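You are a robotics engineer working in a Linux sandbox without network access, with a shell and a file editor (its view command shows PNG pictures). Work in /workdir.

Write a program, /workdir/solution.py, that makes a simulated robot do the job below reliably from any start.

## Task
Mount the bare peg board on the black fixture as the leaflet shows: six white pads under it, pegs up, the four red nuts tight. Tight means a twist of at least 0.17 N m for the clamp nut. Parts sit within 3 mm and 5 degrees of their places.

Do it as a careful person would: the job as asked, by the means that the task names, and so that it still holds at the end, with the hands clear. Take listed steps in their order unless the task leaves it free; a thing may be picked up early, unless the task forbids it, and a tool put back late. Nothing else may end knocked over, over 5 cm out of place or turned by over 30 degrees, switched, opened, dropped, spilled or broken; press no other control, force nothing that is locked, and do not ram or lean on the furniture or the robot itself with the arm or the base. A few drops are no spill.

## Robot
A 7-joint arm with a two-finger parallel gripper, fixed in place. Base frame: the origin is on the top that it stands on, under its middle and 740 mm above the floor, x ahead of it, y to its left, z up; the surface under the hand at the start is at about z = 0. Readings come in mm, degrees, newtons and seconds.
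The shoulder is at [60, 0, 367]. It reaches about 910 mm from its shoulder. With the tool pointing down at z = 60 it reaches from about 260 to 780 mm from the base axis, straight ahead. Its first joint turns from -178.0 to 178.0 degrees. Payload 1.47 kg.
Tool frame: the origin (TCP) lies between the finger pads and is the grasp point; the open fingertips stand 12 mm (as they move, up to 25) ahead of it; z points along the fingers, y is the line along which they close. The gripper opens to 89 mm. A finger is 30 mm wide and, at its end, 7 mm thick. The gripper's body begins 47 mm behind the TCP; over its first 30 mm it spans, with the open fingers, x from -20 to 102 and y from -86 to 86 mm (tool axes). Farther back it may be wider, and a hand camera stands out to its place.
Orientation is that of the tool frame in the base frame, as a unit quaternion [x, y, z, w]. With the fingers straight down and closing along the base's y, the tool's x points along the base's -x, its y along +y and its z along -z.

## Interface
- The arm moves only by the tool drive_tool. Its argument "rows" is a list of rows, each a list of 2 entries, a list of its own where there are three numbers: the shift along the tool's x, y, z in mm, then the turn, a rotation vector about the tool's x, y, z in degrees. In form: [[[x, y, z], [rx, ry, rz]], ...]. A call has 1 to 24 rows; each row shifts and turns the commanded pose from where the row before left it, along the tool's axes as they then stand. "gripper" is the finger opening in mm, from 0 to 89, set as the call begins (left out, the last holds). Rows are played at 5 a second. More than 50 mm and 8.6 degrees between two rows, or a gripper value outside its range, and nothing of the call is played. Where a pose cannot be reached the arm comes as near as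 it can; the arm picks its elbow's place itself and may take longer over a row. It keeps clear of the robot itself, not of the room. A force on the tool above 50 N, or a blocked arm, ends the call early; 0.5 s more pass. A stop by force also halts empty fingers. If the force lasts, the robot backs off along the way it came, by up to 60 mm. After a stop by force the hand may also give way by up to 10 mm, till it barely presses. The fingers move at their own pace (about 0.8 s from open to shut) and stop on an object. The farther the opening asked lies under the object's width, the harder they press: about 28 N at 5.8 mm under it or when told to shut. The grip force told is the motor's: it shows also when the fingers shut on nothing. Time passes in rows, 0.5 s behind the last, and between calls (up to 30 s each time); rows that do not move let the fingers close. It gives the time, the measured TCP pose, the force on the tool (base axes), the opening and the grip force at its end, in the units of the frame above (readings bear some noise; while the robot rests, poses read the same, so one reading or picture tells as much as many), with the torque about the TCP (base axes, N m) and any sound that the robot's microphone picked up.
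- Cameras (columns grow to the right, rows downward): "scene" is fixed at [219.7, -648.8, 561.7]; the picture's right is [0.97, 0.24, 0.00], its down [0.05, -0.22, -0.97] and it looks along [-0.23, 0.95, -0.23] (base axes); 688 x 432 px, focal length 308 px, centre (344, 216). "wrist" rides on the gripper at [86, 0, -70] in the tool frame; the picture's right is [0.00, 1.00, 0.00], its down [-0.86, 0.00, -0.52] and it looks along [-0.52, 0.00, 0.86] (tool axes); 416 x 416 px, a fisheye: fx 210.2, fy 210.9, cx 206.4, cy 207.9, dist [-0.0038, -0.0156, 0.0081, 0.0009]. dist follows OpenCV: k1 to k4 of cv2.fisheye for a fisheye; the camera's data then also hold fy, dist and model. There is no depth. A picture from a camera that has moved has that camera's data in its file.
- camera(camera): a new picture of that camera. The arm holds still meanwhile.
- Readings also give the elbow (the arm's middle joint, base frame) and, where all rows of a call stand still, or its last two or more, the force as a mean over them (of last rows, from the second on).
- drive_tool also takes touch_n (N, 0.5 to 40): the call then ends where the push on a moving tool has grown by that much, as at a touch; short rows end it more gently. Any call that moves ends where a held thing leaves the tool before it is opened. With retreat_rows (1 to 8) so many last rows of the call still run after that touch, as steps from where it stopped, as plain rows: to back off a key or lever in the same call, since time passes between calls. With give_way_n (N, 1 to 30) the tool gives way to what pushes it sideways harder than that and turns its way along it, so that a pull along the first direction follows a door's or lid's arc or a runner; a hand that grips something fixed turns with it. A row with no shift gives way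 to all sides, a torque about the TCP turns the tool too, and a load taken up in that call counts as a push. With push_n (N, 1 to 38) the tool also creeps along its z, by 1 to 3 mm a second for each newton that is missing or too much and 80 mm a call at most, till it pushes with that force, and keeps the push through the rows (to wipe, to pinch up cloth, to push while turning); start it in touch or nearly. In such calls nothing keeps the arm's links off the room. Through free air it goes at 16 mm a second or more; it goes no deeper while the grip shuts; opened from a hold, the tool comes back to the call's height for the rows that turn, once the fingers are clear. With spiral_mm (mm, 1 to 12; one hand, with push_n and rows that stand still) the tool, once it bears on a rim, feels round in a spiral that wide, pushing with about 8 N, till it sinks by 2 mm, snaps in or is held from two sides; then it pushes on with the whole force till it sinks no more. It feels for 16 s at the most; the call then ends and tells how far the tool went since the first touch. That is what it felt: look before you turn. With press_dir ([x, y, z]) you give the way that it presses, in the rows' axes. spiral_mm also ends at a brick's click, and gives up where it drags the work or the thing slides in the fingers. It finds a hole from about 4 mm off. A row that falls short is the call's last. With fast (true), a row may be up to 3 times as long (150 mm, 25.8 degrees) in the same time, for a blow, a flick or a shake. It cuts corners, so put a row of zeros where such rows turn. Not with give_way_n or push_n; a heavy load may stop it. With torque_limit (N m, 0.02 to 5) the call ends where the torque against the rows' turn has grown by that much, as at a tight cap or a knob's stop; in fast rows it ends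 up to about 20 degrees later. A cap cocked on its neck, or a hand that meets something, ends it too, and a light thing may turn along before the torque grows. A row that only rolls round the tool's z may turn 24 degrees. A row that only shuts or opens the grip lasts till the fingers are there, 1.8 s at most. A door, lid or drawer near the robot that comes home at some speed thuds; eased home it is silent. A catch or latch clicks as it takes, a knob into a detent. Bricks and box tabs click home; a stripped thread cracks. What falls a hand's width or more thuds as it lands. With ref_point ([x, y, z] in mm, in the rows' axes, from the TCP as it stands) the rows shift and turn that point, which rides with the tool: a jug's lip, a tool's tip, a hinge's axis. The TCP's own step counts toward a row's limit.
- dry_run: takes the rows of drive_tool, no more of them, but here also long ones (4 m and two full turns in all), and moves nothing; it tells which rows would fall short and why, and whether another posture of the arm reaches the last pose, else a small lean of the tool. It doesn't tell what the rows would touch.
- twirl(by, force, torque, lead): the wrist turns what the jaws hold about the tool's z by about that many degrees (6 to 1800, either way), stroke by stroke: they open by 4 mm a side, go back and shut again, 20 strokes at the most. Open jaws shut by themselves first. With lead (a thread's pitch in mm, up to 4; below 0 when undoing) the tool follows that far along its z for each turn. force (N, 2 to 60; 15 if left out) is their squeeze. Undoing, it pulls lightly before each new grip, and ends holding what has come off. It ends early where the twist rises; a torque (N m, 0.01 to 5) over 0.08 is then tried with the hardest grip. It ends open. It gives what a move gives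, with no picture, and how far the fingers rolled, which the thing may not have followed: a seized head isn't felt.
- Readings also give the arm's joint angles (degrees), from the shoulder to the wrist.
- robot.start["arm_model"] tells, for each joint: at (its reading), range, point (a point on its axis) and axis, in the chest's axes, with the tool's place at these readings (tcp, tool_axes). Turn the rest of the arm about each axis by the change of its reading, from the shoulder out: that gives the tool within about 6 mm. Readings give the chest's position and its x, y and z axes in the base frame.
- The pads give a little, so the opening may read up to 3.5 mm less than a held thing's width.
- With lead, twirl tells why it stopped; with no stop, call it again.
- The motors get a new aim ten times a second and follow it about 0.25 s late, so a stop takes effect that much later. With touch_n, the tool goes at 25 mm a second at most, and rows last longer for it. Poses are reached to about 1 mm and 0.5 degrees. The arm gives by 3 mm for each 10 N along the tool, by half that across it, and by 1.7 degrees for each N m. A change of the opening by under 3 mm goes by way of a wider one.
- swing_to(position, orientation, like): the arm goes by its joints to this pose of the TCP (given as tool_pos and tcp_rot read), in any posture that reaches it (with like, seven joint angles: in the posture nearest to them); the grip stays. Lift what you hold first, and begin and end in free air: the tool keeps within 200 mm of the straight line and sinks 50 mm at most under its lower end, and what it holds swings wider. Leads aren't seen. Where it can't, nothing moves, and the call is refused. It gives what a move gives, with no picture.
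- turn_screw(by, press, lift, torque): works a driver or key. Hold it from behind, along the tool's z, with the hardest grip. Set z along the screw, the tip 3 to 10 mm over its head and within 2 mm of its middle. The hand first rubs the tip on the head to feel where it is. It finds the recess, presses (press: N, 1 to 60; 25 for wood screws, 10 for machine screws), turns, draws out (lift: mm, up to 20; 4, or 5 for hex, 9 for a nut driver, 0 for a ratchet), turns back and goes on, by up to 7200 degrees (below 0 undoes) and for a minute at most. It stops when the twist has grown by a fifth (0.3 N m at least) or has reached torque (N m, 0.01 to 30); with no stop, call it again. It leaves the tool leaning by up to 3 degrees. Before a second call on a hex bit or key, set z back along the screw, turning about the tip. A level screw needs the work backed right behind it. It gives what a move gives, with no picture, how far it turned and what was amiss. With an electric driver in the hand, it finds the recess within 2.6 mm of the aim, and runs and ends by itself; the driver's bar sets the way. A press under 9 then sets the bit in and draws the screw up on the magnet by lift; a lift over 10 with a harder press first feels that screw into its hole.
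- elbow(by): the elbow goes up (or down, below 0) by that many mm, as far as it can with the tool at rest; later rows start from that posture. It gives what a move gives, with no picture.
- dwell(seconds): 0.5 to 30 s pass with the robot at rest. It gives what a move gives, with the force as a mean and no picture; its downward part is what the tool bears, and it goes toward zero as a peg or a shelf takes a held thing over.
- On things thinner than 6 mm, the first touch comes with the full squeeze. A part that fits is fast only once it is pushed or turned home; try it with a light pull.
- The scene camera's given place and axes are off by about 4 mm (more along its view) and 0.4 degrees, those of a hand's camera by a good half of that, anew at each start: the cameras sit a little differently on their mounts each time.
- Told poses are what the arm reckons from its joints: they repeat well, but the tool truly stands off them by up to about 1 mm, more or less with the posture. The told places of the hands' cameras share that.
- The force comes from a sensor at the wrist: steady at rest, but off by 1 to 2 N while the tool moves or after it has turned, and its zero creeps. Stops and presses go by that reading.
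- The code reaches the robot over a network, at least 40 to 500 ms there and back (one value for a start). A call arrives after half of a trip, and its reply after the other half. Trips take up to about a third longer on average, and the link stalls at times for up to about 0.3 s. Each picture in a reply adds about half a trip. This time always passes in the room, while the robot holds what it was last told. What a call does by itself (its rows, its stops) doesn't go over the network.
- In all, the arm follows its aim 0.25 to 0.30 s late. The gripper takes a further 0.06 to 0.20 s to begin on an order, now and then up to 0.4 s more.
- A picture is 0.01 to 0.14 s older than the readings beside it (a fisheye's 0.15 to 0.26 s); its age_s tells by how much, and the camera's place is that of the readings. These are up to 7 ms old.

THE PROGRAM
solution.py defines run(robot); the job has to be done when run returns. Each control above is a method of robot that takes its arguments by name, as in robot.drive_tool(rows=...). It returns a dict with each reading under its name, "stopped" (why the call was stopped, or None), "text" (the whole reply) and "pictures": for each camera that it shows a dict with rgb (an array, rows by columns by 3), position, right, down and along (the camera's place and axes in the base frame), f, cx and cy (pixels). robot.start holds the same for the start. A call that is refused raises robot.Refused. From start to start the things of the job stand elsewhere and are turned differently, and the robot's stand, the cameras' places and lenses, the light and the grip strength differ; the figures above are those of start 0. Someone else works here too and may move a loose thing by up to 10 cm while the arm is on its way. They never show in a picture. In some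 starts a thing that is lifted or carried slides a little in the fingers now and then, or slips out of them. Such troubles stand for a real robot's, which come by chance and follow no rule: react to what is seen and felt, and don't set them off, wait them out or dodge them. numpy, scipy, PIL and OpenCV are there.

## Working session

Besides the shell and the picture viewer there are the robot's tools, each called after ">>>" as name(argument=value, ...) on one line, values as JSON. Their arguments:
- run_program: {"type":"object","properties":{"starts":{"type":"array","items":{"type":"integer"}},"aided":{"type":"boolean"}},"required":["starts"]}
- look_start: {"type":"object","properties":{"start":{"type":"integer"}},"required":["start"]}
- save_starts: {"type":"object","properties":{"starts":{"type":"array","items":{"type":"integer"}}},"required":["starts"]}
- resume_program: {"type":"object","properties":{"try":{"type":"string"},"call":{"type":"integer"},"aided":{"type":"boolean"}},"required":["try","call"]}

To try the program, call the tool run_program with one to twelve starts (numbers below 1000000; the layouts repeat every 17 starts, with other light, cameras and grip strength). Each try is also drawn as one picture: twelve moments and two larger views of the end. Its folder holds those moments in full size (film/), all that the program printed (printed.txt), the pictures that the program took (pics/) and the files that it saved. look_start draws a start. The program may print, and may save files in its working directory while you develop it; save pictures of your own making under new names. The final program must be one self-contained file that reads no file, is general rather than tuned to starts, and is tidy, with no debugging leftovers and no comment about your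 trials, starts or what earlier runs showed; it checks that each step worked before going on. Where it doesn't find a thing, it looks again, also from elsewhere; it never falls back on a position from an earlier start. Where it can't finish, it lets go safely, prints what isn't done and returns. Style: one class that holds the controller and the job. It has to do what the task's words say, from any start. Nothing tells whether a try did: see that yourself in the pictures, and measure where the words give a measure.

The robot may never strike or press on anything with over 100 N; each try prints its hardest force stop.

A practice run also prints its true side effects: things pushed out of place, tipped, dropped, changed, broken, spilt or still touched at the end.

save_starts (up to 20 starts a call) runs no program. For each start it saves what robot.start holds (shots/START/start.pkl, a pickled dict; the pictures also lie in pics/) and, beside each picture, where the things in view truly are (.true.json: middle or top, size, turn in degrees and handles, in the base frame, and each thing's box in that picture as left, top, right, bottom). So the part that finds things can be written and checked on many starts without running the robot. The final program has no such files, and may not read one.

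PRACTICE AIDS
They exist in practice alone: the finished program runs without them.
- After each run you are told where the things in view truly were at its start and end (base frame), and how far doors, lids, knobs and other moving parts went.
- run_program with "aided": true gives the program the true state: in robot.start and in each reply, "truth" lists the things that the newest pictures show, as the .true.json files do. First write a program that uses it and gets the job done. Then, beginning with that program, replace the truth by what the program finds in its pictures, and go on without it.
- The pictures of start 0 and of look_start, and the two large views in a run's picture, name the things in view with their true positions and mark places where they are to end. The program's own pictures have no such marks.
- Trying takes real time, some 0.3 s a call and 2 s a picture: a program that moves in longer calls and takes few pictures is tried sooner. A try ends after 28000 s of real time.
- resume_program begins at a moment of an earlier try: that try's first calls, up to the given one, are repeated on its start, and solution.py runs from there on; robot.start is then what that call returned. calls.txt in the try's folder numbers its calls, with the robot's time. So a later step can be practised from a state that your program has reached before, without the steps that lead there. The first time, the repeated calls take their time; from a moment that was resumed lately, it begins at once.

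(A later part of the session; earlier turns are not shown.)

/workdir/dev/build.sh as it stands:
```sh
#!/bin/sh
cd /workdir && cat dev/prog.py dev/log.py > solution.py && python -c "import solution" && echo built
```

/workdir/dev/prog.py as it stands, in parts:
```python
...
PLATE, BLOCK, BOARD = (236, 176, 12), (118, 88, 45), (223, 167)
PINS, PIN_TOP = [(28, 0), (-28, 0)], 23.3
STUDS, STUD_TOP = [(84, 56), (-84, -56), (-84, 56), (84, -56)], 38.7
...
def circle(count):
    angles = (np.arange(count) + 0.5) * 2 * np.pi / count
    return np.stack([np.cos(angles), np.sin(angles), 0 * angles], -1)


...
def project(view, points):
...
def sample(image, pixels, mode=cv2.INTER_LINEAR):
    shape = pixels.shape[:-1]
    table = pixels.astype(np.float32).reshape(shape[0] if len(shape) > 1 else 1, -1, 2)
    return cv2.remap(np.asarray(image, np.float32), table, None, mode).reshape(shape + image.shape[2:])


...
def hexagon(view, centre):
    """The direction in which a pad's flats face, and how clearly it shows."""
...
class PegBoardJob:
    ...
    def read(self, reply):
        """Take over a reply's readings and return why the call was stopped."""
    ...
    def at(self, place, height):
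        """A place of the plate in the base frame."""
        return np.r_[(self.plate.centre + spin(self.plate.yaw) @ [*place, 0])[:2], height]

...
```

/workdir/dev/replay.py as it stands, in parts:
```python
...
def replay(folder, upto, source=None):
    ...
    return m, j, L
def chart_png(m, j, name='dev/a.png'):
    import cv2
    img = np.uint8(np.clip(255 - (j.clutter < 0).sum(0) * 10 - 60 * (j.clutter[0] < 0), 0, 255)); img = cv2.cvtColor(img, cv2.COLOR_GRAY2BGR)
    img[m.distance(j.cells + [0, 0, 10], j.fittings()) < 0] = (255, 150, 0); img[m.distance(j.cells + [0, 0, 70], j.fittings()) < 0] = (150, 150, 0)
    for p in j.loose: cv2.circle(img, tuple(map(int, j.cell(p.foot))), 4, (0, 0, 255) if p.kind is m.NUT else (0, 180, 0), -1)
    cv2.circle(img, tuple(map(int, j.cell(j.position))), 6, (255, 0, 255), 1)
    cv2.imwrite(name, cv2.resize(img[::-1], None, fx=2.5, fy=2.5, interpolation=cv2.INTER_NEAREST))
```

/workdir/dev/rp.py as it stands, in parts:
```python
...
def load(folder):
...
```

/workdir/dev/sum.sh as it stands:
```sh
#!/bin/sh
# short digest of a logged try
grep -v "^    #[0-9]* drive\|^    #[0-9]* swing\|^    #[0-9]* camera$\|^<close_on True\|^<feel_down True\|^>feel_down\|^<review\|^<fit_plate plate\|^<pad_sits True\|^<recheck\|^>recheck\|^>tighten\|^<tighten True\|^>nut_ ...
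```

```bash
cd /workdir; awk 'length>120{print FILENAME": "FNR": "length}' dev/prog.py; sh dev/build.sh; cat > dev/chk.py <<'E'
"""Digest of logged tries: final truth, anomalies."""
import sys,re,pickle,numpy as np
for f in sys.argv[1:]:
    t=open(f+'/printed.txt').read(); L=pickle.load(open(f+'/log.pkl','rb'))
    last=[e[2] for e in L if isinstance(e[2],dict) and e[2].get('truth')]
    cnt={k:len(re.findall(p,t,re.M)) for k,p in dict(aside='^>set_aside',inspect='^>inspect',search='^>search',cyl='fit_cylinder',travelfail='travel FAILED',closefail='^<close_on False',lost='held thing left',knock='passed its limit',spiral='spiral_mm',unwind='^>unwind',padbad='^<pad_sits False',slideNone='^<held_slide None',downFalse='^<feel_down (False|None)',grips='^>grip_board',short='dry_run short',refused='REFUSED',crash='CRASH',sound='thud|crack').items()}
    turns=[]; 
    for e in L:
        if e[0]=='twirl':
            if not turns or turns[-1][1]: turns.append([0,False])
            turns[-1][0]+=e[2]['fingers rolled']; turns[-1][1]='rose to' in (e[2]['stopped'] or '')
    print(f, re.findall(r'^(The board is mounted|Not done.*)',t,re.M), {k:v for k,v in cnt.items() if v}, [int(a) for a,b in turns])
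E
python dev/chk.py runs/028_*
```

```text
built
runs/028_start1 ['Not done: the four nuts, the last check (no nut is to be found within reach).'] {'inspect': 23, 'search': 2, 'spiral': 1, 'unwind': 1, 'grips': 1} [2166, 2166, 2160]
runs/028_start11 ['The board is mounted'] {'inspect': 1, 'spiral': 4, 'grips': 2} [2169, 2169, 2168, 2147]
runs/028_start12 ['The board is mounted'] {'spiral': 4, 'grips': 1} [2154, 2220, 2221, 2220]
runs/028_start14 ['The board is mounted'] {'aside': 4, 'inspect': 4, 'search': 1, 'lost': 1, 'spiral': 2, 'slideNone': 1, 'grips': 1} [2167, 2181, 2145, 2144]
runs/028_start15 ['The board is mounted'] {'search': 1, 'spiral': 8, 'grips': 1} [2167, 2167, 2167, 2154]
runs/028_start30 ['The board is mounted'] {'aside': 1, 'inspect': 2, 'search': 1, 'closefail': 1, 'spiral': 4, 'unwind': 1, 'grips': 1} [2166, 2166, 2166, 2166]
```

>>> run_program(starts=[1,18,19,20,23,24], aided=true)

```text
start 1: the program ran to its end; ended at 985 s after 390 calls; force stops 0; side effects: none; picture: runs/029_start1/film.png
truly, at the start (base frame, mm): spacer pad middle [488.0, 79.0, 7.0], turned 105.0 degrees; spacer pad middle [196.0, 276.0, 7.0], turned -71.0 degrees; spacer pad middle [278.0, 329.0, 7.0], turned -128.0 degrees; spacer pad middle [496.0, 147.0, 7.0], turned -152.0 degrees; spacer pad middle [363.0, 36.0, 7.0], turned -34.0 degrees; spacer pad middle [347.0, 359.0, 7.0], turned -143.0 degrees; bare peg board middle [785.0, 290.0, 47.0], turned 0.0 degrees; clamp nut middle [587.0, 390.0, 8.0], turned -67.0 degrees; clamp nut middle [323.0, 272.0, 8.0], turned -130.0 degrees; clamp nut middle [666.0, 330.0, 8.0], turned 141.0 degrees; clamp nut middle [649.0, 216.0, 8.0], turned 151.0 degrees; four-stud bridge middle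 [120.0, 335.0, 12.0], turned 0.0 degrees; brown led block middle [120.0, 215.0, 13.0], turned 0.0 degrees; three-stud bridge middle [65.0, 320.0, 12.0], turned 0.0 degrees; fixture leaflet middle [579.0, 561.0, 133.0], turned 4.0 degrees; black resistor block middle [65.0, 425.0, 12.0], turned 0.0 degrees
truly, at the end (base frame, mm): spacer pad middle [539.0, 290.0, 19.0], turned 120.0 degrees; spacer pad middle [594.0, 234.0, 19.0], turned -120.0 degrees; spacer pad middle [426.0, 234.0, 19.0], turned 180.0 degrees; spacer pad middle [482.0, 290.0, 19.0], turned -120.0 degrees; spacer pad middle [426.0, 346.0, 19.0], turned 0.0 degrees; spacer pad middle [594.0, 346.0, 19.0], turned -120.0 degrees; bare peg board middle [510.0, 290.0, 26.0], turned 0.0 degrees; clamp nut middle [594.0, 234.0, 34.0], turned 28.0 degrees; clamp nut middle [594.0, 346.0, 34.0], turned -65.0 degrees; clamp nut middle [426.0, 234.0, 34.0], turned -137.0 degrees; clamp nut middle [426.0, 346.0, 34.0], turned -76.0 degrees; fixture leaflet middle [579.0, 561.0, 133.0], turned 4.0 degrees; brown led block middle [120.0, 215.0, 13.0], turned 0.0 degrees
99, 18, 38, 93]  200.0 
    #372 drive 10  t=926.3 p=[595.3, 232.8, 60.0] w=37.5 g=0.1 F=[0.1, 0.4, -0.2] j=[2, 48, 24, 98, -28, 40, -79]   
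    #373 twirl 0 {'by': 200, 'force': 15, 'torque': 0.25, 'lead': 1.0} t=935.1 p=[594.5, 233.6, 59.0] w=37.5 g=0.1 F=[0.1, 0.1, 0.3] j=[37, 46, -15, 99, 18, 37, 92]  200.0 
    #374 drive 10  t=937.7 p=[594.8, 231.9, 58.8] w=37.5 g=0.1 F=[-0.2, 0.0, -0.3] j=[2, 49, 24, 98, -28, 40, -79]   
    #375 twirl 0 {'by': 200, 'force': 15, 'torque': 0.25, 'lead': 1.0} t=946.5 p=[594.4, 234.5, 58.7] w=36.9 g=0.1 F=[0.1, 0.1, 0.4] j=[37, 46, -15, 98, 18, 38, 92]  200.0 
    #376 drive 10  t=949.2 p=[594.6, 232.3, 59.4] w=36.9 g=0.0 F=[0.1, -0.4, 0.0] j=[2, 48, 24, 98, -28, 40, -78]   
    #377 twirl 0 {'by': 200, 'force': 15, 'torque': 0.25, 'lead': 1.0} t=965.8 p=[594.6, 232.8, 59.6] w=38.1 g=0.1 F=[0.3, -0.1, 0.6] j=[25, 45, -1, 100, 2, 36, 34] the twist at the wrist rose to the torque asked for 160.0 
<tighten True 
    #378 drive 5 {'gripper': 37.4} t=967.4 p=[594.6, 232.8, 59.6] w=38.1 g=0.1 F=[0.1, -0.1, 0.7] j=[25, 45, -1, 100, 2, 36, 34]   
    #379 drive 4  t=968.9 p=[594.4, 233.0, 94.8] w=38.1 g=0.1 F=[0.0, 0.1, 0.8] j=[25, 40, -2, 100, 2, 39, 34]   
>nut_is_down
    #380 drive 5 {'gripper': 0} t=971.1 p=[594.4, 233.0, 94.6] w=0.0 g=22.9 F=[0.0, 0.4, 0.8] j=[25, 40, -2, 100, 2, 39, 34]   
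    #381 drive 3  t=972.3 p=[594.6, 232.8, 75.6] w=0.0 g=22.6 F=[0.2, 0.1, 0.6] j=[25, 43, -1, 100, 2, 37, 34]   
    #382 drive 18 {'touch_n': 2} t=975.6 p=[594.2, 232.9, 66.4] w=0.0 g=22.9 F=[-0.1, 0.0, 0.4] j=[25, 44, -1, 100, 2, 36, 34] stopped in row 14: the force on the tool changed by as much as was asked; the commanded po  
    #383 drive 5 {'gripper': 89} t=978.2 p=[594.3, 232.7, 66.3] w=88.7 g=0.0 F=[0.1, -0.1, -0.1] j=[25, 44, -1, 100, 2, 36, 34]   
    #384 drive 4  t=979.6 p=[594.1, 232.7, 101.8] w=88.7 g=0.1 F=[0.0, -0.1, 0.0] j=[25, 39, -2, 101, 2, 40, 34]   
<nut_is_down True 
>recheck_board
    #386 drive 8 {'gripper': 89} t=982.0 p=[448.6, 249.3, 131.9] w=88.7 g=0.0 F=[0.1, 0.1, -0.2] j=[24, 15, 8, 140, -8, 16, 6]   
    #388 camera
<locate_board True board [509.5 288.2  25.6] [ 0.   0.1 -0.4] 0.97
<recheck_board view 
<fit_plate plate [509.6 287.9  12. ] -0.00 mount [1.6 0.3 4.4] [-1. -1.  1.] 
<board_sits True 
The board is mounted and its four nuts are tight.
>leave
    #390 drive 4 {'gripper': 89} t=985.0 p=[509.7, 288.7, 200.1] w=88.7 g=0.1 F=[-0.2, -0.2, 0.1] j=[23, 21, 10, 112, -5, 47, 3]   
real seconds 1157

start 18: the program ran to its end; ended at 1205 s after 523 calls; force stops 0; side effects: none; picture: runs/029_start18/film.png
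truly, at the start (base frame, mm): spacer pad middle [488.0, 79.0, 7.0], turned 105.0 degrees; spacer pad middle [196.0, 276.0, 7.0], turned -71.0 degrees; spacer pad middle [278.0, 329.0, 7.0], turned -128.0 degrees; spacer pad middle [496.0, 147.0, 7.0], turned -152.0 degrees; spacer pad middle [363.0, 36.0, 7.0], turned -34.0 degrees; spacer pad middle [347.0, 359.0, 7.0], turned -143.0 degrees; bare peg board middle [785.0, 290.0, 47.0], turned 0.0 degrees; clamp nut middle [587.0, 390.0, 8.0], turned -67.0 degrees; clamp nut middle [323.0, 272.0, 8.0], turned -130.0 degrees; clamp nut middle [666.0, 330.0, 8.0], turned 141.0 degrees; clamp nut middle [649.0, 216.0, 8.0], turned 151.0 degrees
truly, at the end (base frame, mm): spacer pad middle [539.0, 290.0, 19.0], turned 120.0 degrees; spacer pad middle [594.0, 234.0, 19.0], turned -119.0 degrees; spacer pad middle [426.0, 234.0, 19.0], turned -180.0 degrees; spacer pad middle [482.0, 290.0, 19.0], turned -120.0 degrees; spacer pad middle [426.0, 346.0, 19.0], turned 0.0 degrees; spacer pad middle [594.0, 346.0, 19.0], turned -120.0 degrees; bare peg board middle [510.0, 290.0, 26.0], turned 0.0 degrees; clamp nut middle [594.0, 234.0, 34.0], turned 9.0 degrees; clamp nut middle [594.0, 346.0, 34.0], turned -64.0 degrees; clamp nut middle [426.0, 234.0, 34.0], turned -137.0 degrees; clamp nut middle [426.0, 346.0, 34.0], turned -89.0 degrees; fixture leaflet middle [579.0, 561.0, 133.0], turned 4.0 degrees; brown led block middle [120.0, 215.0, 13.0], turned 0.0 degrees
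   #505 drive 10  t=1143.7 p=[594.2, 234.4, 59.8] w=36.4 g=0.0 F=[0.3, -0.6, 0.3] j=[2, 48, 24, 98, -28, 40, -78]   
    #506 twirl 0 {'by': 200, 'force': 15, 'torque': 0.25, 'lead': 1.0} t=1152.6 p=[594.5, 234.3, 59.2] w=38.0 g=0.0 F=[-0.4, -0.5, -0.3] j=[38, 46, -15, 99, 18, 38, 93]  200.0 
    #507 drive 10  t=1155.4 p=[594.0, 234.3, 59.1] w=38.0 g=0.1 F=[-0.7, 0.0, 0.0] j=[2, 48, 24, 98, -28, 40, -79]   
    #508 twirl 0 {'by': 200, 'force': 15, 'torque': 0.25, 'lead': 1.0} t=1164.3 p=[594.1, 234.1, 59.1] w=36.4 g=0.0 F=[-0.2, -0.3, -0.4] j=[37, 46, -15, 99, 18, 37, 92]  200.0 
    #509 drive 10  t=1167.1 p=[594.3, 234.9, 58.3] w=36.4 g=0.0 F=[0.5, 0.2, 0.0] j=[2, 49, 24, 98, -28, 40, -79]   
    #510 twirl 0 {'by': 200, 'force': 15, 'torque': 0.25, 'lead': 1.0} t=1184.0 p=[594.2, 234.7, 57.6] w=37.6 g=0.0 F=[-0.2, -0.8, -0.6] j=[25, 45, -2, 99, 2, 36, 35] the twist at the wrist rose to the torque asked for 167.0 
<tighten True 
    #511 drive 5 {'gripper': 37.4} t=1185.7 p=[594.2, 234.8, 57.6] w=37.6 g=0.1 F=[-0.6, -0.6, -0.3] j=[25, 45, -2, 99, 2, 36, 35]   
    #512 drive 4  t=1187.3 p=[593.6, 234.2, 93.0] w=37.6 g=0.0 F=[-0.4, -0.8, -0.4] j=[26, 41, -2, 100, 2, 40, 35]   
>nut_is_down
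    #513 drive 5 {'gripper': 0} t=1189.5 p=[593.6, 234.3, 92.9] w=0.0 g=19.4 F=[-0.5, -0.7, -0.4] j=[26, 41, -2, 100, 2, 40, 35]   
    #514 drive 3  t=1190.8 p=[593.8, 234.7, 74.9] w=0.0 g=18.8 F=[-0.4, -0.7, -0.6] j=[25, 43, -2, 100, 2, 38, 35]   
    #515 drive 18 {'touch_n': 2} t=1193.9 p=[594.0, 234.7, 67.3] w=0.0 g=19.1 F=[0.0, -0.2, 0.4] j=[25, 44, -2, 99, 2, 37, 35] stopped in row 12: the force on the tool changed by as much as was asked; the commanded po  
    #516 drive 5 {'gripper': 89} t=1196.8 p=[593.8, 234.6, 67.5] w=88.8 g=0.1 F=[0.0, -0.3, 0.1] j=[25, 44, -2, 99, 2, 37, 35]   
    #517 drive 4  t=1198.4 p=[593.8, 235.0, 102.5] w=88.8 g=0.1 F=[0.0, 0.1, -0.1] j=[26, 40, -2, 100, 2, 41, 35]   
<nut_is_down True 
>recheck_board
    #519 drive 8 {'gripper': 89} t=1201.0 p=[449.8, 250.9, 132.4] w=88.8 g=0.0 F=[-0.3, 0.0, -0.2] j=[24, 15, 8, 139, -8, 16, 5]   
    #521 camera
<locate_board True board [509.9 290.7  26.4] [ 0.1 -0.2  0.2] 0.90
<recheck_board view 
<fit_plate plate [509.9 290.1  12. ] 0.03 mount [0.5 1.3 0.6] [-1.  1. -3.] 
<board_sits True 
The board is mounted and its four nuts are tight.
>leave
    #523 drive 4 {'gripper': 89} t=1204.8 p=[509.8, 290.2, 200.5] w=88.8 g=0.0 F=[0.1, 0.2, 0.2] j=[24, 21, 10, 111, -5, 48, 3]   
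real seconds 1335

start 19: the program ran to its end; ended at 1052 s after 386 calls; force stops 0; side effects: none; picture: runs/029_start19/film.png
truly, at the start (base frame, mm): spacer pad middle [286.0, 156.0, 7.0], turned -124.0 degrees; spacer pad middle [325.0, 61.0, 7.0], turned 0.0 degrees; spacer pad middle [275.0, 217.0, 7.0], turned 125.0 degrees; spacer pad middle [209.0, 322.0, 7.0], turned 37.0 degrees; spacer pad middle [500.0, 163.0, 7.0], turned 40.0 degrees; spacer pad middle [138.0, 460.0, 7.0], turned 32.0 degrees; bare peg board middle [685.0, 290.0, 47.0], turned 0.0 degrees; clamp nut middle [278.0, 372.0, 8.0], turned -175.0 degrees; clamp nut middle [90.0, 302.0, 8.0], turned -179.0 degrees; clamp nut middle [587.0, 251.0, 8.0], turned 50.0 degrees; clamp nut middle [577.0, 320.0, 8.0], turned 89.0 degrees; fixture leaflet middle [465.0, 573.0, 133.0], turned 1.0 degrees; brown led block middle [20.0, 215.0, 13.0], turned 0.0 degrees; four-stud bridge middle [20.0, 335.0, 12.0], turned 0.0 degrees
truly, at the end (base frame, mm): spacer pad middle [438.0, 290.0, 19.0], turned -120.0 degrees; spacer pad middle [495.0, 346.0, 19.0], turned 0.0 degrees; spacer pad middle [494.0, 234.0, 19.0], turned 120.0 degrees; spacer pad middle [382.0, 290.0, 19.0], turned 0.0 degrees; spacer pad middle [326.0, 234.0, 19.0], turned 60.0 degrees; spacer pad middle [326.0, 346.0, 19.0], turned 1.0 degrees; bare peg board middle [410.0, 291.0, 26.0], turned 0.0 degrees; clamp nut middle [494.0, 234.0, 34.0], turned -49.0 degrees; clamp nut middle [326.0, 346.0, 34.0], turned -139.0 degrees; clamp nut middle [326.0, 234.0, 34.0], turned 143.0 degrees; clamp nut middle [494.0, 346.0, 34.0], turned -171.0 degrees; fixture leaflet middle [465.0, 573.0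, 133.0], turned 1.0 degrees; four-stud bridge middle [20.0, 335.0, 12.0], turned 0.0 degrees; brown led block middle [20.0, 215.0, 13.0], turned 0.0 degrees
   #368 drive 10  t=989.9 p=[494.1, 234.0, 60.3] w=36.8 g=0.2 F=[0.0, 0.0, 0.0] j=[0, 37, 27, 121, -33, 29, -78]   
    #369 twirl 0 {'by': 200, 'force': 15, 'torque': 0.25, 'lead': 1.0} t=999.1 p=[493.5, 234.7, 59.9] w=38.0 g=0.1 F=[0.6, 0.0, 0.0] j=[42, 34, -12, 122, 16, 26, 88]  200.0 
    #370 drive 10  t=1001.8 p=[493.9, 234.8, 59.8] w=38.0 g=0.1 F=[0.0, 0.0, -0.3] j=[0, 37, 27, 121, -34, 29, -78]   
    #371 twirl 0 {'by': 200, 'force': 15, 'torque': 0.25, 'lead': 1.0} t=1010.8 p=[493.9, 233.5, 58.8] w=35.2 g=0.1 F=[0.8, -0.4, -0.4] j=[41, 34, -12, 122, 16, 26, 87]  200.0 
    #372 drive 10  t=1013.5 p=[493.4, 234.8, 59.1] w=35.2 g=0.1 F=[0.1, -0.1, 0.1] j=[0, 37, 27, 121, -34, 29, -78]   
    #373 twirl 0 {'by': 200, 'force': 15, 'torque': 0.25, 'lead': 1.0} t=1030.8 p=[493.7, 234.5, 58.9] w=37.6 g=0.0 F=[0.7, -0.3, 0.0] j=[32, 33, -3, 122, 4, 25, 51] the twist at the wrist rose to the torque asked for 167.0 
<tighten True 
    #374 drive 5 {'gripper': 37.4} t=1032.5 p=[493.7, 234.5, 58.9] w=37.6 g=0.1 F=[0.7, -0.5, -0.2] j=[32, 33, -3, 122, 4, 25, 51]   
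    #375 drive 4  t=1034.0 p=[492.9, 234.5, 94.1] w=37.6 g=0.2 F=[0.4, -0.3, -0.2] j=[33, 28, -4, 123, 4, 29, 51]   
>nut_is_down
    #376 drive 5 {'gripper': 0} t=1036.4 p=[493.0, 234.6, 94.0] w=0.0 g=20.0 F=[0.5, -0.3, -0.2] j=[33, 28, -4, 123, 4, 29, 51]   
    #377 drive 3  t=1037.7 p=[492.9, 234.3, 75.0] w=0.0 g=19.9 F=[0.8, -0.9, 0.1] j=[32, 30, -4, 123, 4, 27, 51]   
    #378 drive 18 {'touch_n': 2} t=1040.8 p=[493.7, 234.8, 66.7] w=0.0 g=19.7 F=[-0.2, 0.0, 0.1] j=[32, 32, -4, 122, 4, 26, 51] stopped in row 12: the force on the tool changed by as much as was asked; the commanded po  
    #379 drive 5 {'gripper': 89} t=1043.3 p=[493.5, 234.5, 66.5] w=88.8 g=0.1 F=[-0.3, 0.2, -0.3] j=[32, 32, -4, 122, 4, 26, 51]   
    #380 drive 4  t=1044.8 p=[493.3, 234.7, 101.8] w=88.8 g=0.1 F=[-0.1, 0.4, -0.2] j=[33, 27, -4, 123, 3, 30, 51]   
<nut_is_down True 
>recheck_board
    #382 drive 11 {'gripper': 89} t=1048.0 p=[354.2, 243.2, 131.7] w=88.8 g=0.0 F=[0.1, 0.2, -0.5] j=[30, 4, 9, 156, -4, 10, 3]   
    #384 camera
<locate_board True board [409.7 290.   26. ] [-0.   0.2  0. ] 0.92
<recheck_board view 
<fit_plate plate [410.1 288.9  12. ] 0.03 mount [ 1.8 -0.1 -5.4] [ 1. -1.  1.] 
<board_sits True 
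The board is mounted and its four nuts are tight.
>leave
    #386 drive 4 {'gripper': 89} t=1051.6 p=[410.3, 289.8, 201.0] w=88.8 g=0.2 F=[0.4, 0.0, -0.5] j=[29, 8, 10, 130, -2, 42, 1]   
real seconds 1236

start 20: the program ran to its end; ended at 1045 s after 415 calls; force stops 0; side effects: none; picture: runs/029_start20/film.png
truly, at the start (base frame, mm): spacer pad middle [245.0, 177.0, 7.0], turned 24.0 degrees; spacer pad middle [254.0, 422.0, 7.0], turned -4.0 degrees; spacer pad middle [424.0, 139.0, 7.0], turned 91.0 degrees; spacer pad middle [262.0, 274.0, 7.0], turned 40.0 degrees; spacer pad middle [123.0, 230.0, 7.0], turned -161.0 degrees; spacer pad middle [255.0, 365.0, 7.0], turned -158.0 degrees; bare peg board middle [685.0, 290.0, 47.0], turned 0.0 degrees; clamp nut middle [338.0, 174.0, 8.0], turned -78.0 degrees; clamp nut middle [544.0, 277.0, 8.0], turned 126.0 degrees; clamp nut middle [185.0, 222.0, 8.0], turned 117.0 degrees; clamp nut middle [604.0, 314.0, 8.0], turned -112.0 degrees; fixture leaflet middle [550.0, 539.0, 133.0], turned -1.0 degrees
truly, at the end (base frame, mm): spacer pad middle [382.0, 290.0, 19.0], turned 0.0 degrees; spacer pad middle [494.0, 346.0, 19.0], turned -60.0 degrees; spacer pad middle [438.0, 290.0, 19.0], turned 120.0 degrees; spacer pad middle [326.0, 234.0, 19.0], turned 60.0 degrees; spacer pad middle [494.0, 234.0, 19.0], turned -180.0 degrees; spacer pad middle [326.0, 346.0, 19.0], turned -120.0 degrees; bare peg board middle [409.0, 290.0, 26.0], turned 0.0 degrees; clamp nut middle [326.0, 234.0, 34.0], turned -46.0 degrees; clamp nut middle [326.0, 346.0, 34.0], turned -133.0 degrees; clamp nut middle [494.0, 346.0, 34.0], turned -164.0 degrees; clamp nut middle [494.0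, 234.0, 34.0], turned 176.0 degrees; fixture leaflet middle [550.0, 539.0, 133.0], turned -1.0 degrees; four-stud bridge middle [20.0, 335.0, 12.0], turned 0.0 degrees; brown led block middle [20.0, 215.0, 13.0], turned 0.0 degrees
7 drive 10  t=984.9 p=[493.9, 233.7, 59.6] w=36.5 g=0.1 F=[-0.5, -0.4, -0.7] j=[0, 37, 27, 120, -34, 30, -78]   
    #398 twirl 0 {'by': 200, 'force': 15, 'torque': 0.25, 'lead': 1.0} t=993.8 p=[493.7, 234.7, 59.5] w=37.9 g=0.0 F=[-0.1, -0.5, -0.1] j=[41, 34, -12, 122, 15, 26, 88]  200.0 
    #399 drive 10  t=996.5 p=[494.6, 234.0, 59.5] w=37.9 g=0.1 F=[-0.5, -0.5, -0.2] j=[0, 37, 27, 121, -34, 30, -78]   
    #400 twirl 0 {'by': 200, 'force': 15, 'torque': 0.25, 'lead': 1.0} t=1005.3 p=[493.5, 234.2, 58.7] w=35.5 g=0.0 F=[-0.2, -0.4, 0.1] j=[41, 34, -12, 122, 15, 26, 88]  200.0 
    #401 drive 10  t=1008.0 p=[494.5, 233.9, 59.2] w=35.5 g=0.0 F=[-0.2, -0.5, 0.2] j=[0, 37, 27, 120, -34, 30, -78]   
    #402 twirl 0 {'by': 200, 'force': 15, 'torque': 0.25, 'lead': 1.0} t=1025.0 p=[494.2, 233.3, 58.7] w=37.7 g=0.2 F=[-0.3, -0.5, 0.3] j=[31, 33, -3, 123, 5, 24, 50] the twist at the wrist rose to the torque asked for 168.0 
<tighten True 
    #403 drive 5 {'gripper': 37.4} t=1026.7 p=[494.2, 233.3, 58.7] w=37.7 g=0.1 F=[-0.2, -0.3, 0.3] j=[31, 33, -3, 123, 5, 24, 50]   
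    #404 drive 4  t=1028.2 p=[493.7, 233.5, 94.4] w=37.7 g=0.1 F=[-0.1, -0.2, 0.4] j=[32, 28, -4, 124, 4, 29, 50]   
>nut_is_down
    #405 drive 5 {'gripper': 0} t=1030.3 p=[493.8, 233.5, 94.3] w=0.0 g=20.3 F=[-0.2, -0.2, 0.0] j=[32, 28, -4, 124, 4, 29, 50]   
    #406 drive 3  t=1031.5 p=[494.3, 233.1, 75.4] w=0.0 g=20.2 F=[-0.1, -0.3, 0.4] j=[32, 30, -3, 123, 4, 26, 50]   
    #407 drive 18 {'touch_n': 2} t=1034.7 p=[494.6, 233.1, 66.6] w=0.0 g=20.4 F=[0.4, 0.1, 0.5] j=[32, 32, -3, 123, 4, 25, 50] stopped in row 12: the force on the tool changed by as much as was asked; the commanded po  
    #408 drive 5 {'gripper': 89} t=1037.3 p=[494.1, 233.3, 66.5] w=88.8 g=0.0 F=[-0.3, 0.0, 0.0] j=[32, 32, -3, 123, 4, 25, 50]   
    #409 drive 4  t=1038.8 p=[493.5, 233.1, 101.6] w=88.8 g=0.0 F=[0.0, 0.0, -0.2] j=[32, 26, -4, 124, 4, 30, 51]   
<nut_is_down True 
>recheck_board
    #411 drive 11 {'gripper': 89} t=1041.8 p=[352.9, 242.9, 131.8] w=88.8 g=0.1 F=[0.0, -0.2, 0.1] j=[29, 4, 10, 156, -3, 10, 2]   
    #413 camera
<locate_board True board [408.6 289.7  25.8] [0.2 0.3 0.1] 0.97
<recheck_board view 
<fit_plate plate [409.8 289.3  12. ] 0.17 mount [-0.2 -2.4  1.4] [-2.  2.  1.] 
<board_sits True 
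The board is mounted and its four nuts are tight.
>leave
    #415 drive 4 {'gripper': 89} t=1045.4 p=[410.0, 289.5, 200.9] w=88.8 g=0.1 F=[-0.7, 0.3, -0.5] j=[29, 8, 11, 130, -2, 42, 1]   
real seconds 1178

start 23: the program ran to its end; ended at 1049 s after 395 calls; force stops 0; side effects: none; picture: runs/029_start23/film.png
truly, at the start (base frame, mm): spacer pad middle [259.0, -140.0, 7.0], turned 152.0 degrees; spacer pad middle [354.0, 74.0, 7.0], turned 173.0 degrees; spacer pad middle [228.0, 136.0, 7.0], turned -49.0 degrees; spacer pad middle [323.0, -188.0, 7.0], turned -16.0 degrees; spacer pad middle [370.0, -9.0, 7.0], turned 18.0 degrees; spacer pad middle [266.0, 13.0, 7.0], turned -47.0 degrees; bare peg board middle [654.0, -315.0, 47.0], turned -45.0 degrees; clamp nut middle [520.0, -9.0, 8.0], turned 13.0 degrees; clamp nut middle [608.0, -76.0, 8.0], turned 123.0 degrees; clamp nut middle [560.0, -222.0, 8.0], turned 69.0 degrees; clamp nut middle [371.0, -254.0, 8.0], turned 55.0 degrees
truly, at the end (base frame, mm): spacer pad middle [361.0, -101.0, 19.0], turned -165.0 degrees; spacer pad middle [480.0, -140.0, 19.0], turned 135.0 degrees; spacer pad middle [479.0, -219.0, 19.0], turned -106.0 degrees; spacer pad middle [440.0, -100.0, 19.0], turned 15.0 degrees; spacer pad middle [440.0, -21.0, 19.0], turned 75.0 degrees; spacer pad middle [559.0, -140.0, 19.0], turned -45.0 degrees; bare peg board middle [460.0, -120.0, 26.0], turned -45.0 degrees; clamp nut middle [440.0, -21.0, 34.0], turned 74.0 degrees; clamp nut middle [559.0, -140.0, 34.0], turned -150.0 degrees; clamp nut middle [479.0, -219.0, 34.0], turned 165.0 degrees; clamp nut middle [361.0, -100.0, 34.0], turned 166.0 degrees; fixture leaflet middle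 [675.0, 69.0, 133.0], turned -45.0 degrees; four-stud bridge middle [216.0, 187.0, 12.0], turned -45.0 degrees; brown led block middle [131.0, 103.0, 13.0], turned -45.0 degrees
2] j=[22, 22, -20, 145, 29, 15, 81]  200.0 
    #377 drive 10  t=988.0 p=[440.0, -21.0, 60.2] w=36.5 g=0.2 F=[0.2, 0.1, -0.4] j=[-24, 22, 17, 145, -25, 15, -79]   
    #378 twirl 0 {'by': 200, 'force': 15, 'torque': 0.25, 'lead': 1.0} t=997.1 p=[440.7, -20.1, 59.8] w=38.0 g=0.0 F=[-0.4, -0.1, -0.5] j=[22, 23, -20, 145, 29, 16, 81]  200.0 
    #379 drive 10  t=999.8 p=[439.7, -21.3, 59.0] w=38.0 g=0.0 F=[-0.4, 0.1, 0.0] j=[-25, 22, 17, 146, -25, 14, -79]   
    #380 twirl 0 {'by': 200, 'force': 15, 'torque': 0.25, 'lead': 1.0} t=1008.8 p=[440.6, -21.6, 59.4] w=36.5 g=0.1 F=[-0.1, 0.1, -0.4] j=[22, 23, -20, 145, 30, 15, 80]  200.0 
    #381 drive 10  t=1011.6 p=[440.4, -20.1, 58.2] w=36.5 g=0.1 F=[-0.2, 0.0, -0.3] j=[-24, 22, 16, 146, -26, 14, -78]   
    #382 twirl 0 {'by': 200, 'force': 15, 'torque': 0.25, 'lead': 1.0} t=1028.4 p=[440.0, -20.0, 57.5] w=37.2 g=0.0 F=[0.3, 0.2, -0.2] j=[7, 21, -8, 146, 12, 13, 26] the twist at the wrist rose to the torque asked for 168.0 
<tighten True 
    #383 drive 5 {'gripper': 37.4} t=1030.1 p=[440.0, -20.0, 57.5] w=37.2 g=0.0 F=[0.2, 0.1, -0.3] j=[7, 21, -8, 146, 12, 13, 26]   
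    #384 drive 4  t=1031.7 p=[439.3, -19.9, 92.4] w=37.5 g=0.0 F=[0.1, 0.0, -0.5] j=[10, 14, -12, 148, 8, 19, 29]   
>nut_is_down
    #385 drive 5 {'gripper': 0} t=1034.0 p=[439.4, -19.9, 92.2] w=0.0 g=19.8 F=[-0.1, 0.1, -0.4] j=[10, 14, -12, 148, 8, 19, 29]   
    #386 drive 3  t=1035.4 p=[439.5, -19.7, 75.6] w=0.0 g=20.4 F=[0.0, 0.2, -0.2] j=[9, 18, -10, 147, 10, 16, 28]   
    #387 drive 18 {'touch_n': 2} t=1038.7 p=[440.0, -19.7, 67.2] w=0.0 g=19.8 F=[-0.1, -0.3, 0.6] j=[8, 19, -9, 147, 11, 14, 27] stopped in row 13: the force on the tool changed by as much as was asked; the commanded po  
    #388 drive 5 {'gripper': 89} t=1041.5 p=[439.7, -19.6, 67.1] w=88.8 g=0.1 F=[0.0, 0.1, -0.2] j=[8, 19, -9, 147, 11, 15, 27]   
    #389 drive 4  t=1043.0 p=[439.5, -20.1, 101.9] w=88.8 g=0.1 F=[-0.2, 0.3, -0.3] j=[11, 12, -12, 148, 7, 21, 30]   
<nut_is_down True 
>recheck_board
    #391 drive 5 {'gripper': 89} t=1045.0 p=[389.8, -99.2, 132.5] w=88.8 g=0.1 F=[0.2, -0.1, 0.0] j=[3, -2, -20, 163, -2, 9, 1]   
    #393 camera
<locate_board True board [ 460.2 -119.7   26.5] [-45.1   0.2   0.1] 0.94
<recheck_board view 
<fit_plate None 
<board_sits True 
The board is mounted and its four nuts are tight.
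>leave
    #395 drive 4 {'gripper': 89} t=1048.8 p=[459.9, -119.2, 200.9] w=88.8 g=0.1 F=[0.0, 0.2, 0.2] j=[3, 2, -20, 138, 1, 40, -1]   
real seconds 1189

start 24: the program ran to its end; ended at 1020 s after 407 calls; force stops 0; side effects: none; picture: runs/029_start24/film.png
truly, at the start (base frame, mm): spacer pad middle [594.0, 68.0, 7.0], turned -170.0 degrees; spacer pad middle [340.0, 209.0, 7.0], turned 173.0 degrees; spacer pad middle [325.0, 338.0, 7.0], turned 90.0 degrees; spacer pad middle [415.0, 35.0, 7.0], turned -145.0 degrees; spacer pad middle [467.0, 358.0, 7.0], turned 161.0 degrees; spacer pad middle [325.0, 282.0, 7.0], turned 37.0 degrees; bare peg board middle [835.0, 240.0, 47.0], turned 0.0 degrees; clamp nut middle [723.0, 323.0, 8.0], turned 120.0 degrees; clamp nut middle [708.0, 202.0, 8.0], turned -50.0 degrees; clamp nut middle [690.0, 135.0, 8.0], turned -177.0 degrees; clamp nut middle [482.0, 96.0, 8.0], turned 50.0 degrees; four-stud bridge middle [170.0, 285.0, 12.0], turned 0.0 degrees; black resistor block middle [115.0, 375.0, 12.0], turned 0.0 degrees; three-stud bridge middle [115.0, 270.0, 12.0], turned 0.0 degrees; yellow lamp block middle [60.0, 275.0, 23.0], turned 0.0 degrees; brown led block middle [170.0, 165.0, 13.0], turned 0.0 degrees
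truly, at the end (base frame, mm): spacer pad middle [589.0, 240.0, 19.0], turned -120.0 degrees; spacer pad middle [645.0, 296.0, 19.0], turned -180.0 degrees; spacer pad middle [476.0, 183.0, 19.0], turned 61.0 degrees; spacer pad middle [533.0, 240.0, 19.0], turned -120.0 degrees; spacer pad middle [644.0, 184.0, 19.0], turned -60.0 degrees; spacer pad middle [476.0, 296.0, 19.0], turned 0.0 degrees; bare peg board middle [560.0, 240.0, 26.0], turned 0.0 degrees; clamp nut middle [476.0, 296.0, 34.0], turned -136.0 degrees; clamp nut middle [644.0, 184.0, 34.0], turned 41.0 degrees; clamp nut middle [476.0, 184.0, 34.0], turned -35.0 degrees; clamp nut middle [644.0, 296.0, 34.0], turned 149.0 degrees; fixture leaflet middle [595.0, 520.0, 133.0], turned 2.0 degrees; four-stud bridge middle [170.0, 285.0, 12.0], turned 0.0 degrees; brown led block middle [170.0, 165.0, 13.0], turned 0.0 degrees
0, 18, 42, 87]  200.0 
    #389 drive 10  t=960.1 p=[643.8, 182.5, 60.5] w=36.4 g=0.1 F=[0.3, 0.4, -0.2] j=[-2, 52, 24, 90, -28, 43, -86]   
    #390 twirl 0 {'by': 200, 'force': 15, 'torque': 0.25, 'lead': 1.0} t=969.0 p=[643.6, 183.9, 60.1] w=38.1 g=0.0 F=[1.2, 1.4, 0.6] j=[30, 50, -16, 90, 17, 41, 87]  200.0 
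    #391 drive 10  t=971.6 p=[644.0, 182.4, 58.6] w=38.1 g=0.0 F=[0.2, 0.5, -0.1] j=[-2, 52, 24, 90, -28, 43, -86]   
    #392 twirl 0 {'by': 200, 'force': 15, 'torque': 0.25, 'lead': 1.0} t=980.4 p=[644.2, 183.3, 58.2] w=36.7 g=0.0 F=[1.2, 1.5, 0.8] j=[30, 51, -15, 90, 18, 41, 87]  200.0 
    #393 drive 10  t=983.0 p=[644.0, 182.8, 58.8] w=36.7 g=0.0 F=[0.4, 0.5, -0.2] j=[-2, 52, 23, 90, -28, 43, -86]   
    #394 twirl 0 {'by': 200, 'force': 15, 'torque': 0.25, 'lead': 1.0} t=1000.5 p=[644.2, 183.8, 58.5] w=37.6 g=0.0 F=[1.3, 2.0, 1.4] j=[22, 50, -5, 90, 5, 40, 41] the twist at the wrist rose to the torque asked for 167.0 
<tighten True 
    #395 drive 5 {'gripper': 37.4} t=1002.1 p=[644.3, 183.8, 58.5] w=37.6 g=0.1 F=[1.4, 1.9, 1.3] j=[22, 50, -5, 90, 5, 40, 41]   
    #396 drive 4  t=1003.5 p=[643.7, 183.0, 94.3] w=37.6 g=0.0 F=[1.4, 2.0, 1.5] j=[22, 45, -5, 92, 5, 44, 41]   
>nut_is_down
    #397 drive 5 {'gripper': 0} t=1005.6 p=[643.7, 183.0, 94.2] w=0.0 g=19.2 F=[1.6, 1.8, 1.5] j=[22, 45, -5, 92, 5, 44, 41]   
    #398 drive 3  t=1006.8 p=[643.8, 183.9, 75.5] w=0.0 g=20.1 F=[1.6, 2.2, 1.5] j=[22, 48, -5, 91, 5, 42, 41]   
    #399 drive 18 {'touch_n': 2} t=1010.0 p=[643.8, 183.6, 66.6] w=0.0 g=20.2 F=[-0.4, -0.3, 0.5] j=[22, 48, -5, 91, 5, 41, 41] stopped in row 13: the force on the tool changed by as much as was asked; the commanded po  
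    #400 drive 5 {'gripper': 89} t=1012.6 p=[643.7, 183.2, 66.9] w=88.7 g=0.1 F=[-0.1, -0.2, 0.0] j=[22, 48, -5, 91, 5, 41, 41]   
    #401 drive 4  t=1014.0 p=[643.6, 183.3, 101.7] w=88.7 g=0.2 F=[0.0, -0.2, -0.3] j=[22, 44, -5, 92, 5, 44, 41]   
<nut_is_down True 
>recheck_board
    #403 drive 9 {'gripper': 89} t=1016.5 p=[495.1, 208.2, 132.4] w=88.7 g=0.1 F=[0.7, 0.5, 0.0] j=[19, 18, 6, 135, -6, 17, 4]   
    #405 camera
<locate_board True board [560. 240.  26.] [-0.1  0.1  0.1] 0.95
<recheck_board view 
<fit_plate plate [558.2 238.4  12. ] -0.11 mount [ 1.5 -0.2  0.6] [-3.  2.  2.] 
<board_sits True 
The board is mounted and its four nuts are tight.
>leave
    #407 drive 4 {'gripper': 89} t=1019.6 p=[559.3, 238.9, 200.1] w=88.7 g=0.0 F=[0.0, -0.2, 0.0] j=[19, 24, 7, 107, -4, 49, 2]   
real seconds 1187
```

```bash
cd /workdir; python dev/chk.py runs/029_*; sh dev/sum.sh runs/029_start18 150 | grep -v "twirl\|^<fit_plate\|^<nut_is" | cut -c1-150 | tail -120
```

```text
runs/029_start1 ['The board is mounted'] {'aside': 1, 'inspect': 1, 'search': 1, 'grips': 2} [2159, 2173, 2154, 2160]
runs/029_start18 ['The board is mounted'] {'aside': 2, 'inspect': 4, 'search': 2, 'cyl': 1, 'spiral': 2, 'unwind': 2, 'padbad': 1, 'grips': 1} [2167, 2144, 2166, 2167]
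runs/029_start19 ['The board is mounted'] {'aside': 1, 'inspect': 1, 'spiral': 4, 'unwind': 1, 'grips': 1} [2167, 2167, 2167, 2167]
runs/029_start20 ['The board is mounted'] {'aside': 2, 'inspect': 3, 'search': 1, 'travelfail': 1, 'unwind': 1, 'grips': 1} [2168, 2161, 2161, 2168]
runs/029_start23 ['The board is mounted'] {'aside': 2, 'inspect': 2, 'spiral': 2, 'grips': 1} [2161, 2145, 2167, 2168]
runs/029_start24 ['The board is mounted'] {'aside': 2, 'inspect': 3, 'spiral': 2, 'grips': 1} [2168, 2166, 2155, 2167]
<locate_board True board [785.3 290.5  47.8] [ 0.1 -0.1  0.5] 0.79
>thread_on pad (28, 0)
<look view p(278,330) p(347,360) n(666,331) n(587,390) n(650,217) p(364,37) n(322,272) p(488,79) p(496,148)
>close_on pad@[487.8  79.1   0. ] [487.8  79.1  26.7  14.8   0.    0. ] 45.0
<held_slide 0.7 
>thread_on pad (-28, 0)
<look view p(278,330) p(347,360) n(666,331) n(587,390) n(650,217) p(364,37) n(322,272) p(497,148)
>close_on pad@[496.9 147.7   0. ] [496.9 147.7  26.7 358.2   0.    0. ] 45.0
<held_slide -0.5 
<look view p(278,330) p(347,360) n(666,331) n(587,390) n(650,217) p(364,37) n(322,272)
>thread_on pad (84, 56)
<look view p(278,330) n(666,331) n(587,390) n(650,217) p(364,37) p(347,360) n(322,273)
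>close_on pad@[346.6 360.3   0. ] [346.6 360.3  26.7  66.9   0.    0. ] 45.0
<held_slide -0.0 
>thread_on pad (-84, -56)
<look view n(666,331) n(587,390) n(650,217) p(364,37) n(322,273) p(278,330)
>close_on pad@[277.5 330.    0. ] [277.5 330.   26.7  82.3   0.    0. ] 45.0
<held_slide 0.5 
>thread_on pad (-84, 56)
<look view n(666,331) n(587,390) n(650,217) n(322,273) p(364,37)
>close_on pad@[363.8  36.9   0. ] [363.8  36.9  26.7 356.    0.    0. ] 45.0
<held_slide 0.3 
>thread_on pad (84, -56)
>search pad
<look view n(666,331) n(587,390) n(650,217) p(197,277) n(323,273)
<look view n(666,331) n(587,390) n(650,217) p(196,277) n(323,273)
>close_on pad@[196.3 276.9   0. ] [196.3 276.9  26.7  79.5   0.    0. ] 45.0
<held_slide -0.2 
<look view n(666,331) n(587,390) n(650,217) n(323,273)
<pad_sits False 
>thread_on pad (-84, 56)
>inspect pad [426.1 346.5   0. ] [0. 0. 1.]
>search pad
<look view n(666,331) n(587,390) n(650,217) n(323,273)
<look view n(666,331) n(587,390) n(650,217) n(323,273)
<look view n(666,331) n(587,390) n(650,217) n(323,273)
<look view n(666,331) n(587,390) n(650,217) n(323,273)
<look view n(666,331) n(587,390) n(650,217) n(323,273)
<look view n(666,331) n(587,390) n(650,217) n(323,273)
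<look view n(666,331) n(587,390) n(650,217) n(323,273)
<look view n(666,331) n(587,390) n(650,217) n(323,273)
<look view n(666,331) n(587,390) n(650,217) n(323,273)
<look view n(666,331) n(587,390) n(650,217) n(323,273)
>unwind
<look view n(666,331) n(587,390) n(650,217) n(323,273)
<look view n(666,331) n(587,390) n(650,217) n(323,273)
<look view n(666,331) n(587,390) n(650,217) n(323,273)
<look view n(666,331) n(587,390) n(650,217) n(323,273)
<look view n(666,331) n(587,390) n(650,217) n(323,273)
<look view n(666,331) n(587,390) n(650,217) n(323,273)
<look view n(666,331) n(587,390) n(650,217) n(323,273)
<look view n(666,331) n(587,390) n(650,217) n(323,273)
<look view n(666,331) n(587,390) n(650,217) n(323,273)
>unwind
<look view n(666,331) n(587,390) n(650,217) n(323,273)
<look view n(666,331) n(587,390) n(650,217) n(323,273)
>inspect pad [503.8 293.7   0. ]
<look view n(666,331) n(587,390) n(650,217) n(323,273)
<look view n(666,331) n(587,390) n(650,217) n(323,273)
<look view n(666,331) n(587,390) n(650,217) n(323,273)
<look view n(666,331) n(587,390) n(650,217) n(323,273)
  fit_cylinder [425.8 345.7  22. ] -> [426.  345.9  22.1] [ 23. -34.  91.] 0.77
>close_on pad@[426.  345.9  12. ] [426.  345.9  38.7 124.4   0.    0. ] 50
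>set_aside
>inspect pad [311.8 373.7   0. ] [ 0. -0.  1.]
<look view n(666,331) n(587,390) n(650,217) n(323,273) p(310,377)
<look view n(666,331) n(587,390) n(650,217) n(323,273) p(310,377)
>close_on pad@[309.9 376.6   0. ] [309.9 376.6  26.7  44.1   0.    0. ] 45.0
<held_slide 0.3 
<look view n(666,331) n(587,390) n(650,217) n(323,273)
<locate_board True board [785.1 290.7  47.3] [ 0.1 -0.   0.5] 0.79
>grip_board board [510.1 290.6  26. ] [0.1 0.  0. ] 0.00
<locate_board True board [785.3 290.4  47.5] [0.  0.3 0.2] 0.70
<grip_board True 
>set_board board [510.1 290.6  26. ] [0.1 0.  0. ] 0.00
<locate_board True board [510.7 290.7  62.7] [ 0.1  0.3 -0.3] 0.81
<locate_board True board [510.3 291.5  49.2] [ 0.   0.2 -0.2] 0.85
<locate_board True board [510.  290.7  26.2] [ 0. -0.  0.] 1.02
<board_sits True 
>thread_on nut (84, 56)
<look view n(666,331) n(587,390) n(650,217) n(323,273)
>close_on nut@[322.6 272.6   0. ] [322.6 272.6  30.4  45.    0.    0. ] 37.4
<held_slide 0.0 
>thread_on nut (-84, -56)
<look view n(587,390) n(650,217) n(666,331)
>close_on nut@[666.1 331.    0. ] [666.1 331.   30.4  30.    0.    0. ] 37.4
<held_slide -0.8 
>thread_on nut (-84, 56)
<look view n(587,390) n(649,217)
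>close_on nut@[649.1 217.3   0. ] [649.1 217.3  30.4   0.    0.    0. ] 37.4
<held_slide -0.7 
>thread_on nut (84, -56)
<look view n(587,390)
>close_on nut@[587.5 390.    0. ] [587.5 399.   30.4 270.    0.    0. ] 37.4
>set_aside
>inspect nut [311.8 393.7   0. ] [0. 0. 1.]
<look view n(312,394)
<look view n(312,394)
>close_on nut@[312.1 394.3   0. ] [312.1 394.3  30.4  45.    0.    0. ] 37.4
<held_slide -0.5 
<locate_board True board [509.9 290.7  26.4] [ 0.1 -0.2  0.2] 0.90
<board_sits True 
The board is mounted and its four nuts are tight.
>leave
real seconds 1335
```

```bash
cd /workdir; grep -n "pad_sits False" -B12 -A3 runs/029_start18/printed.txt | cut -c1-200; cat > dev/r5.py <<'E'
import sys; sys.path.insert(0,'dev')
from replay import *
m,j,L=replay(sys.argv[1],int(sys.argv[2])); globals().update({k:v for k,v in m.__dict__.items() if not k.startswith('__')})
view=j.views[-1]
print([(t['centre'],t['yaw'],t['tilt']) for t in L[int(sys.argv[2])][2]['truth'] if 'pad' in t['name']], j.plate.yaw)
for place in PINS+STUDS:
    centre = j.at(place, PLATE[2] + 10)
    top, around = (np.median(sample(view.grey, project(view, centre + circle(24) * r))) for r in (13.5, 23))
    print(place, top/around, hexagon(view,centre))
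cv2.imwrite('dev/a.png',cv2.resize(np.uint8(view.rgb[...,::-1]),None,fx=2.4,fy=2.4,interpolation=cv2.INTER_CUBIC))
E
```

```text
154-    #147 drive 24 {'touch_n': 6} t=233.2 p=[594.8, 235.1, 39.2] w=30.8 g=27.2 F=[-0.1, -0.2, 2.2] j=[27, 48, -4, 98, 6, 34, -10]   
155-    #148 drive 5 {'touch_n': 6} t=234.6 p=[594.4, 234.9, 39.2] w=30.8 g=26.6 F=[0.2, 0.1, 1.0] j=[28, 48, -4, 98, 5, 34, -10] stopped in row 4: the force on the tool changed by as much as was aske
156-<feel_down True 
157-    #149 drive 5 {'gripper': 43.0} t=236.5 p=[594.3, 234.8, 39.3] w=43.2 g=0.0 F=[0.0, 0.3, -0.4] j=[28, 48, -4, 98, 6, 34, -10]   
158-    #150 drive 4  t=238.1 p=[594.3, 234.6, 74.3] w=43.2 g=0.1 F=[0.2, 0.1, -0.3] j=[28, 43, -4, 100, 5, 38, -9]   
159-    #152 drive 5 {'gripper': 89} t=240.2 p=[449.3, 252.0, 128.3] w=88.8 g=0.0 F=[-0.3, -0.3, -0.3] j=[37, 16, -4, 139, 3, 15, -2]   
160-    #154 camera
161-<look view n(666,331) n(587,390) n(650,217) n(323,273)
162-<pad_sits True 
163-<pad_sits True 
164-<pad_sits True 
165-<pad_sits True 
166:<pad_sits False 
167-<pad_sits True 
168->thread_on pad (-84, 56)
169->inspect pad [426.1 346.5   0. ] [0. 0. 1.]
```

```bash
cd /workdir; python dev/r5.py runs/029_start18 154
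```

```text
[([539.0, 290.0, 19.0], 120.0, 0), ([594.0, 234.0, 19.0], -119.0, 0), ([426.0, 234.0, 19.0], -180.0, 0), ([482.0, 290.0, 19.0], -120.0, 0), ([426.0, 346.0, 19.0], 0.0, 0), ([594.0, 346.0, 19.0], -120.0, 0)] 0.07100895870097182
(28, 0) 4.44757 (np.float64(0.33725303498724507), np.float64(0.0666720076103388))
(-28, 0) 3.9490094 (np.float64(0.005222021487621757), np.float64(0.06846820829166712))
(84, 56) 5.0840135 (np.float64(-1.019391717956488), np.float64(0.021996790143210217))
(-84, -56) 3.7908168 (np.float64(-0.2871587450130131), np.float64(0.0396172426680773))
(-84, 56) 4.3414907 (np.float64(3.648236713974903), np.float64(0.016100012466251538))
(84, -56) 3.9415066 (np.float64(0.39036842065010474), np.float64(0.056892676897938546))
```

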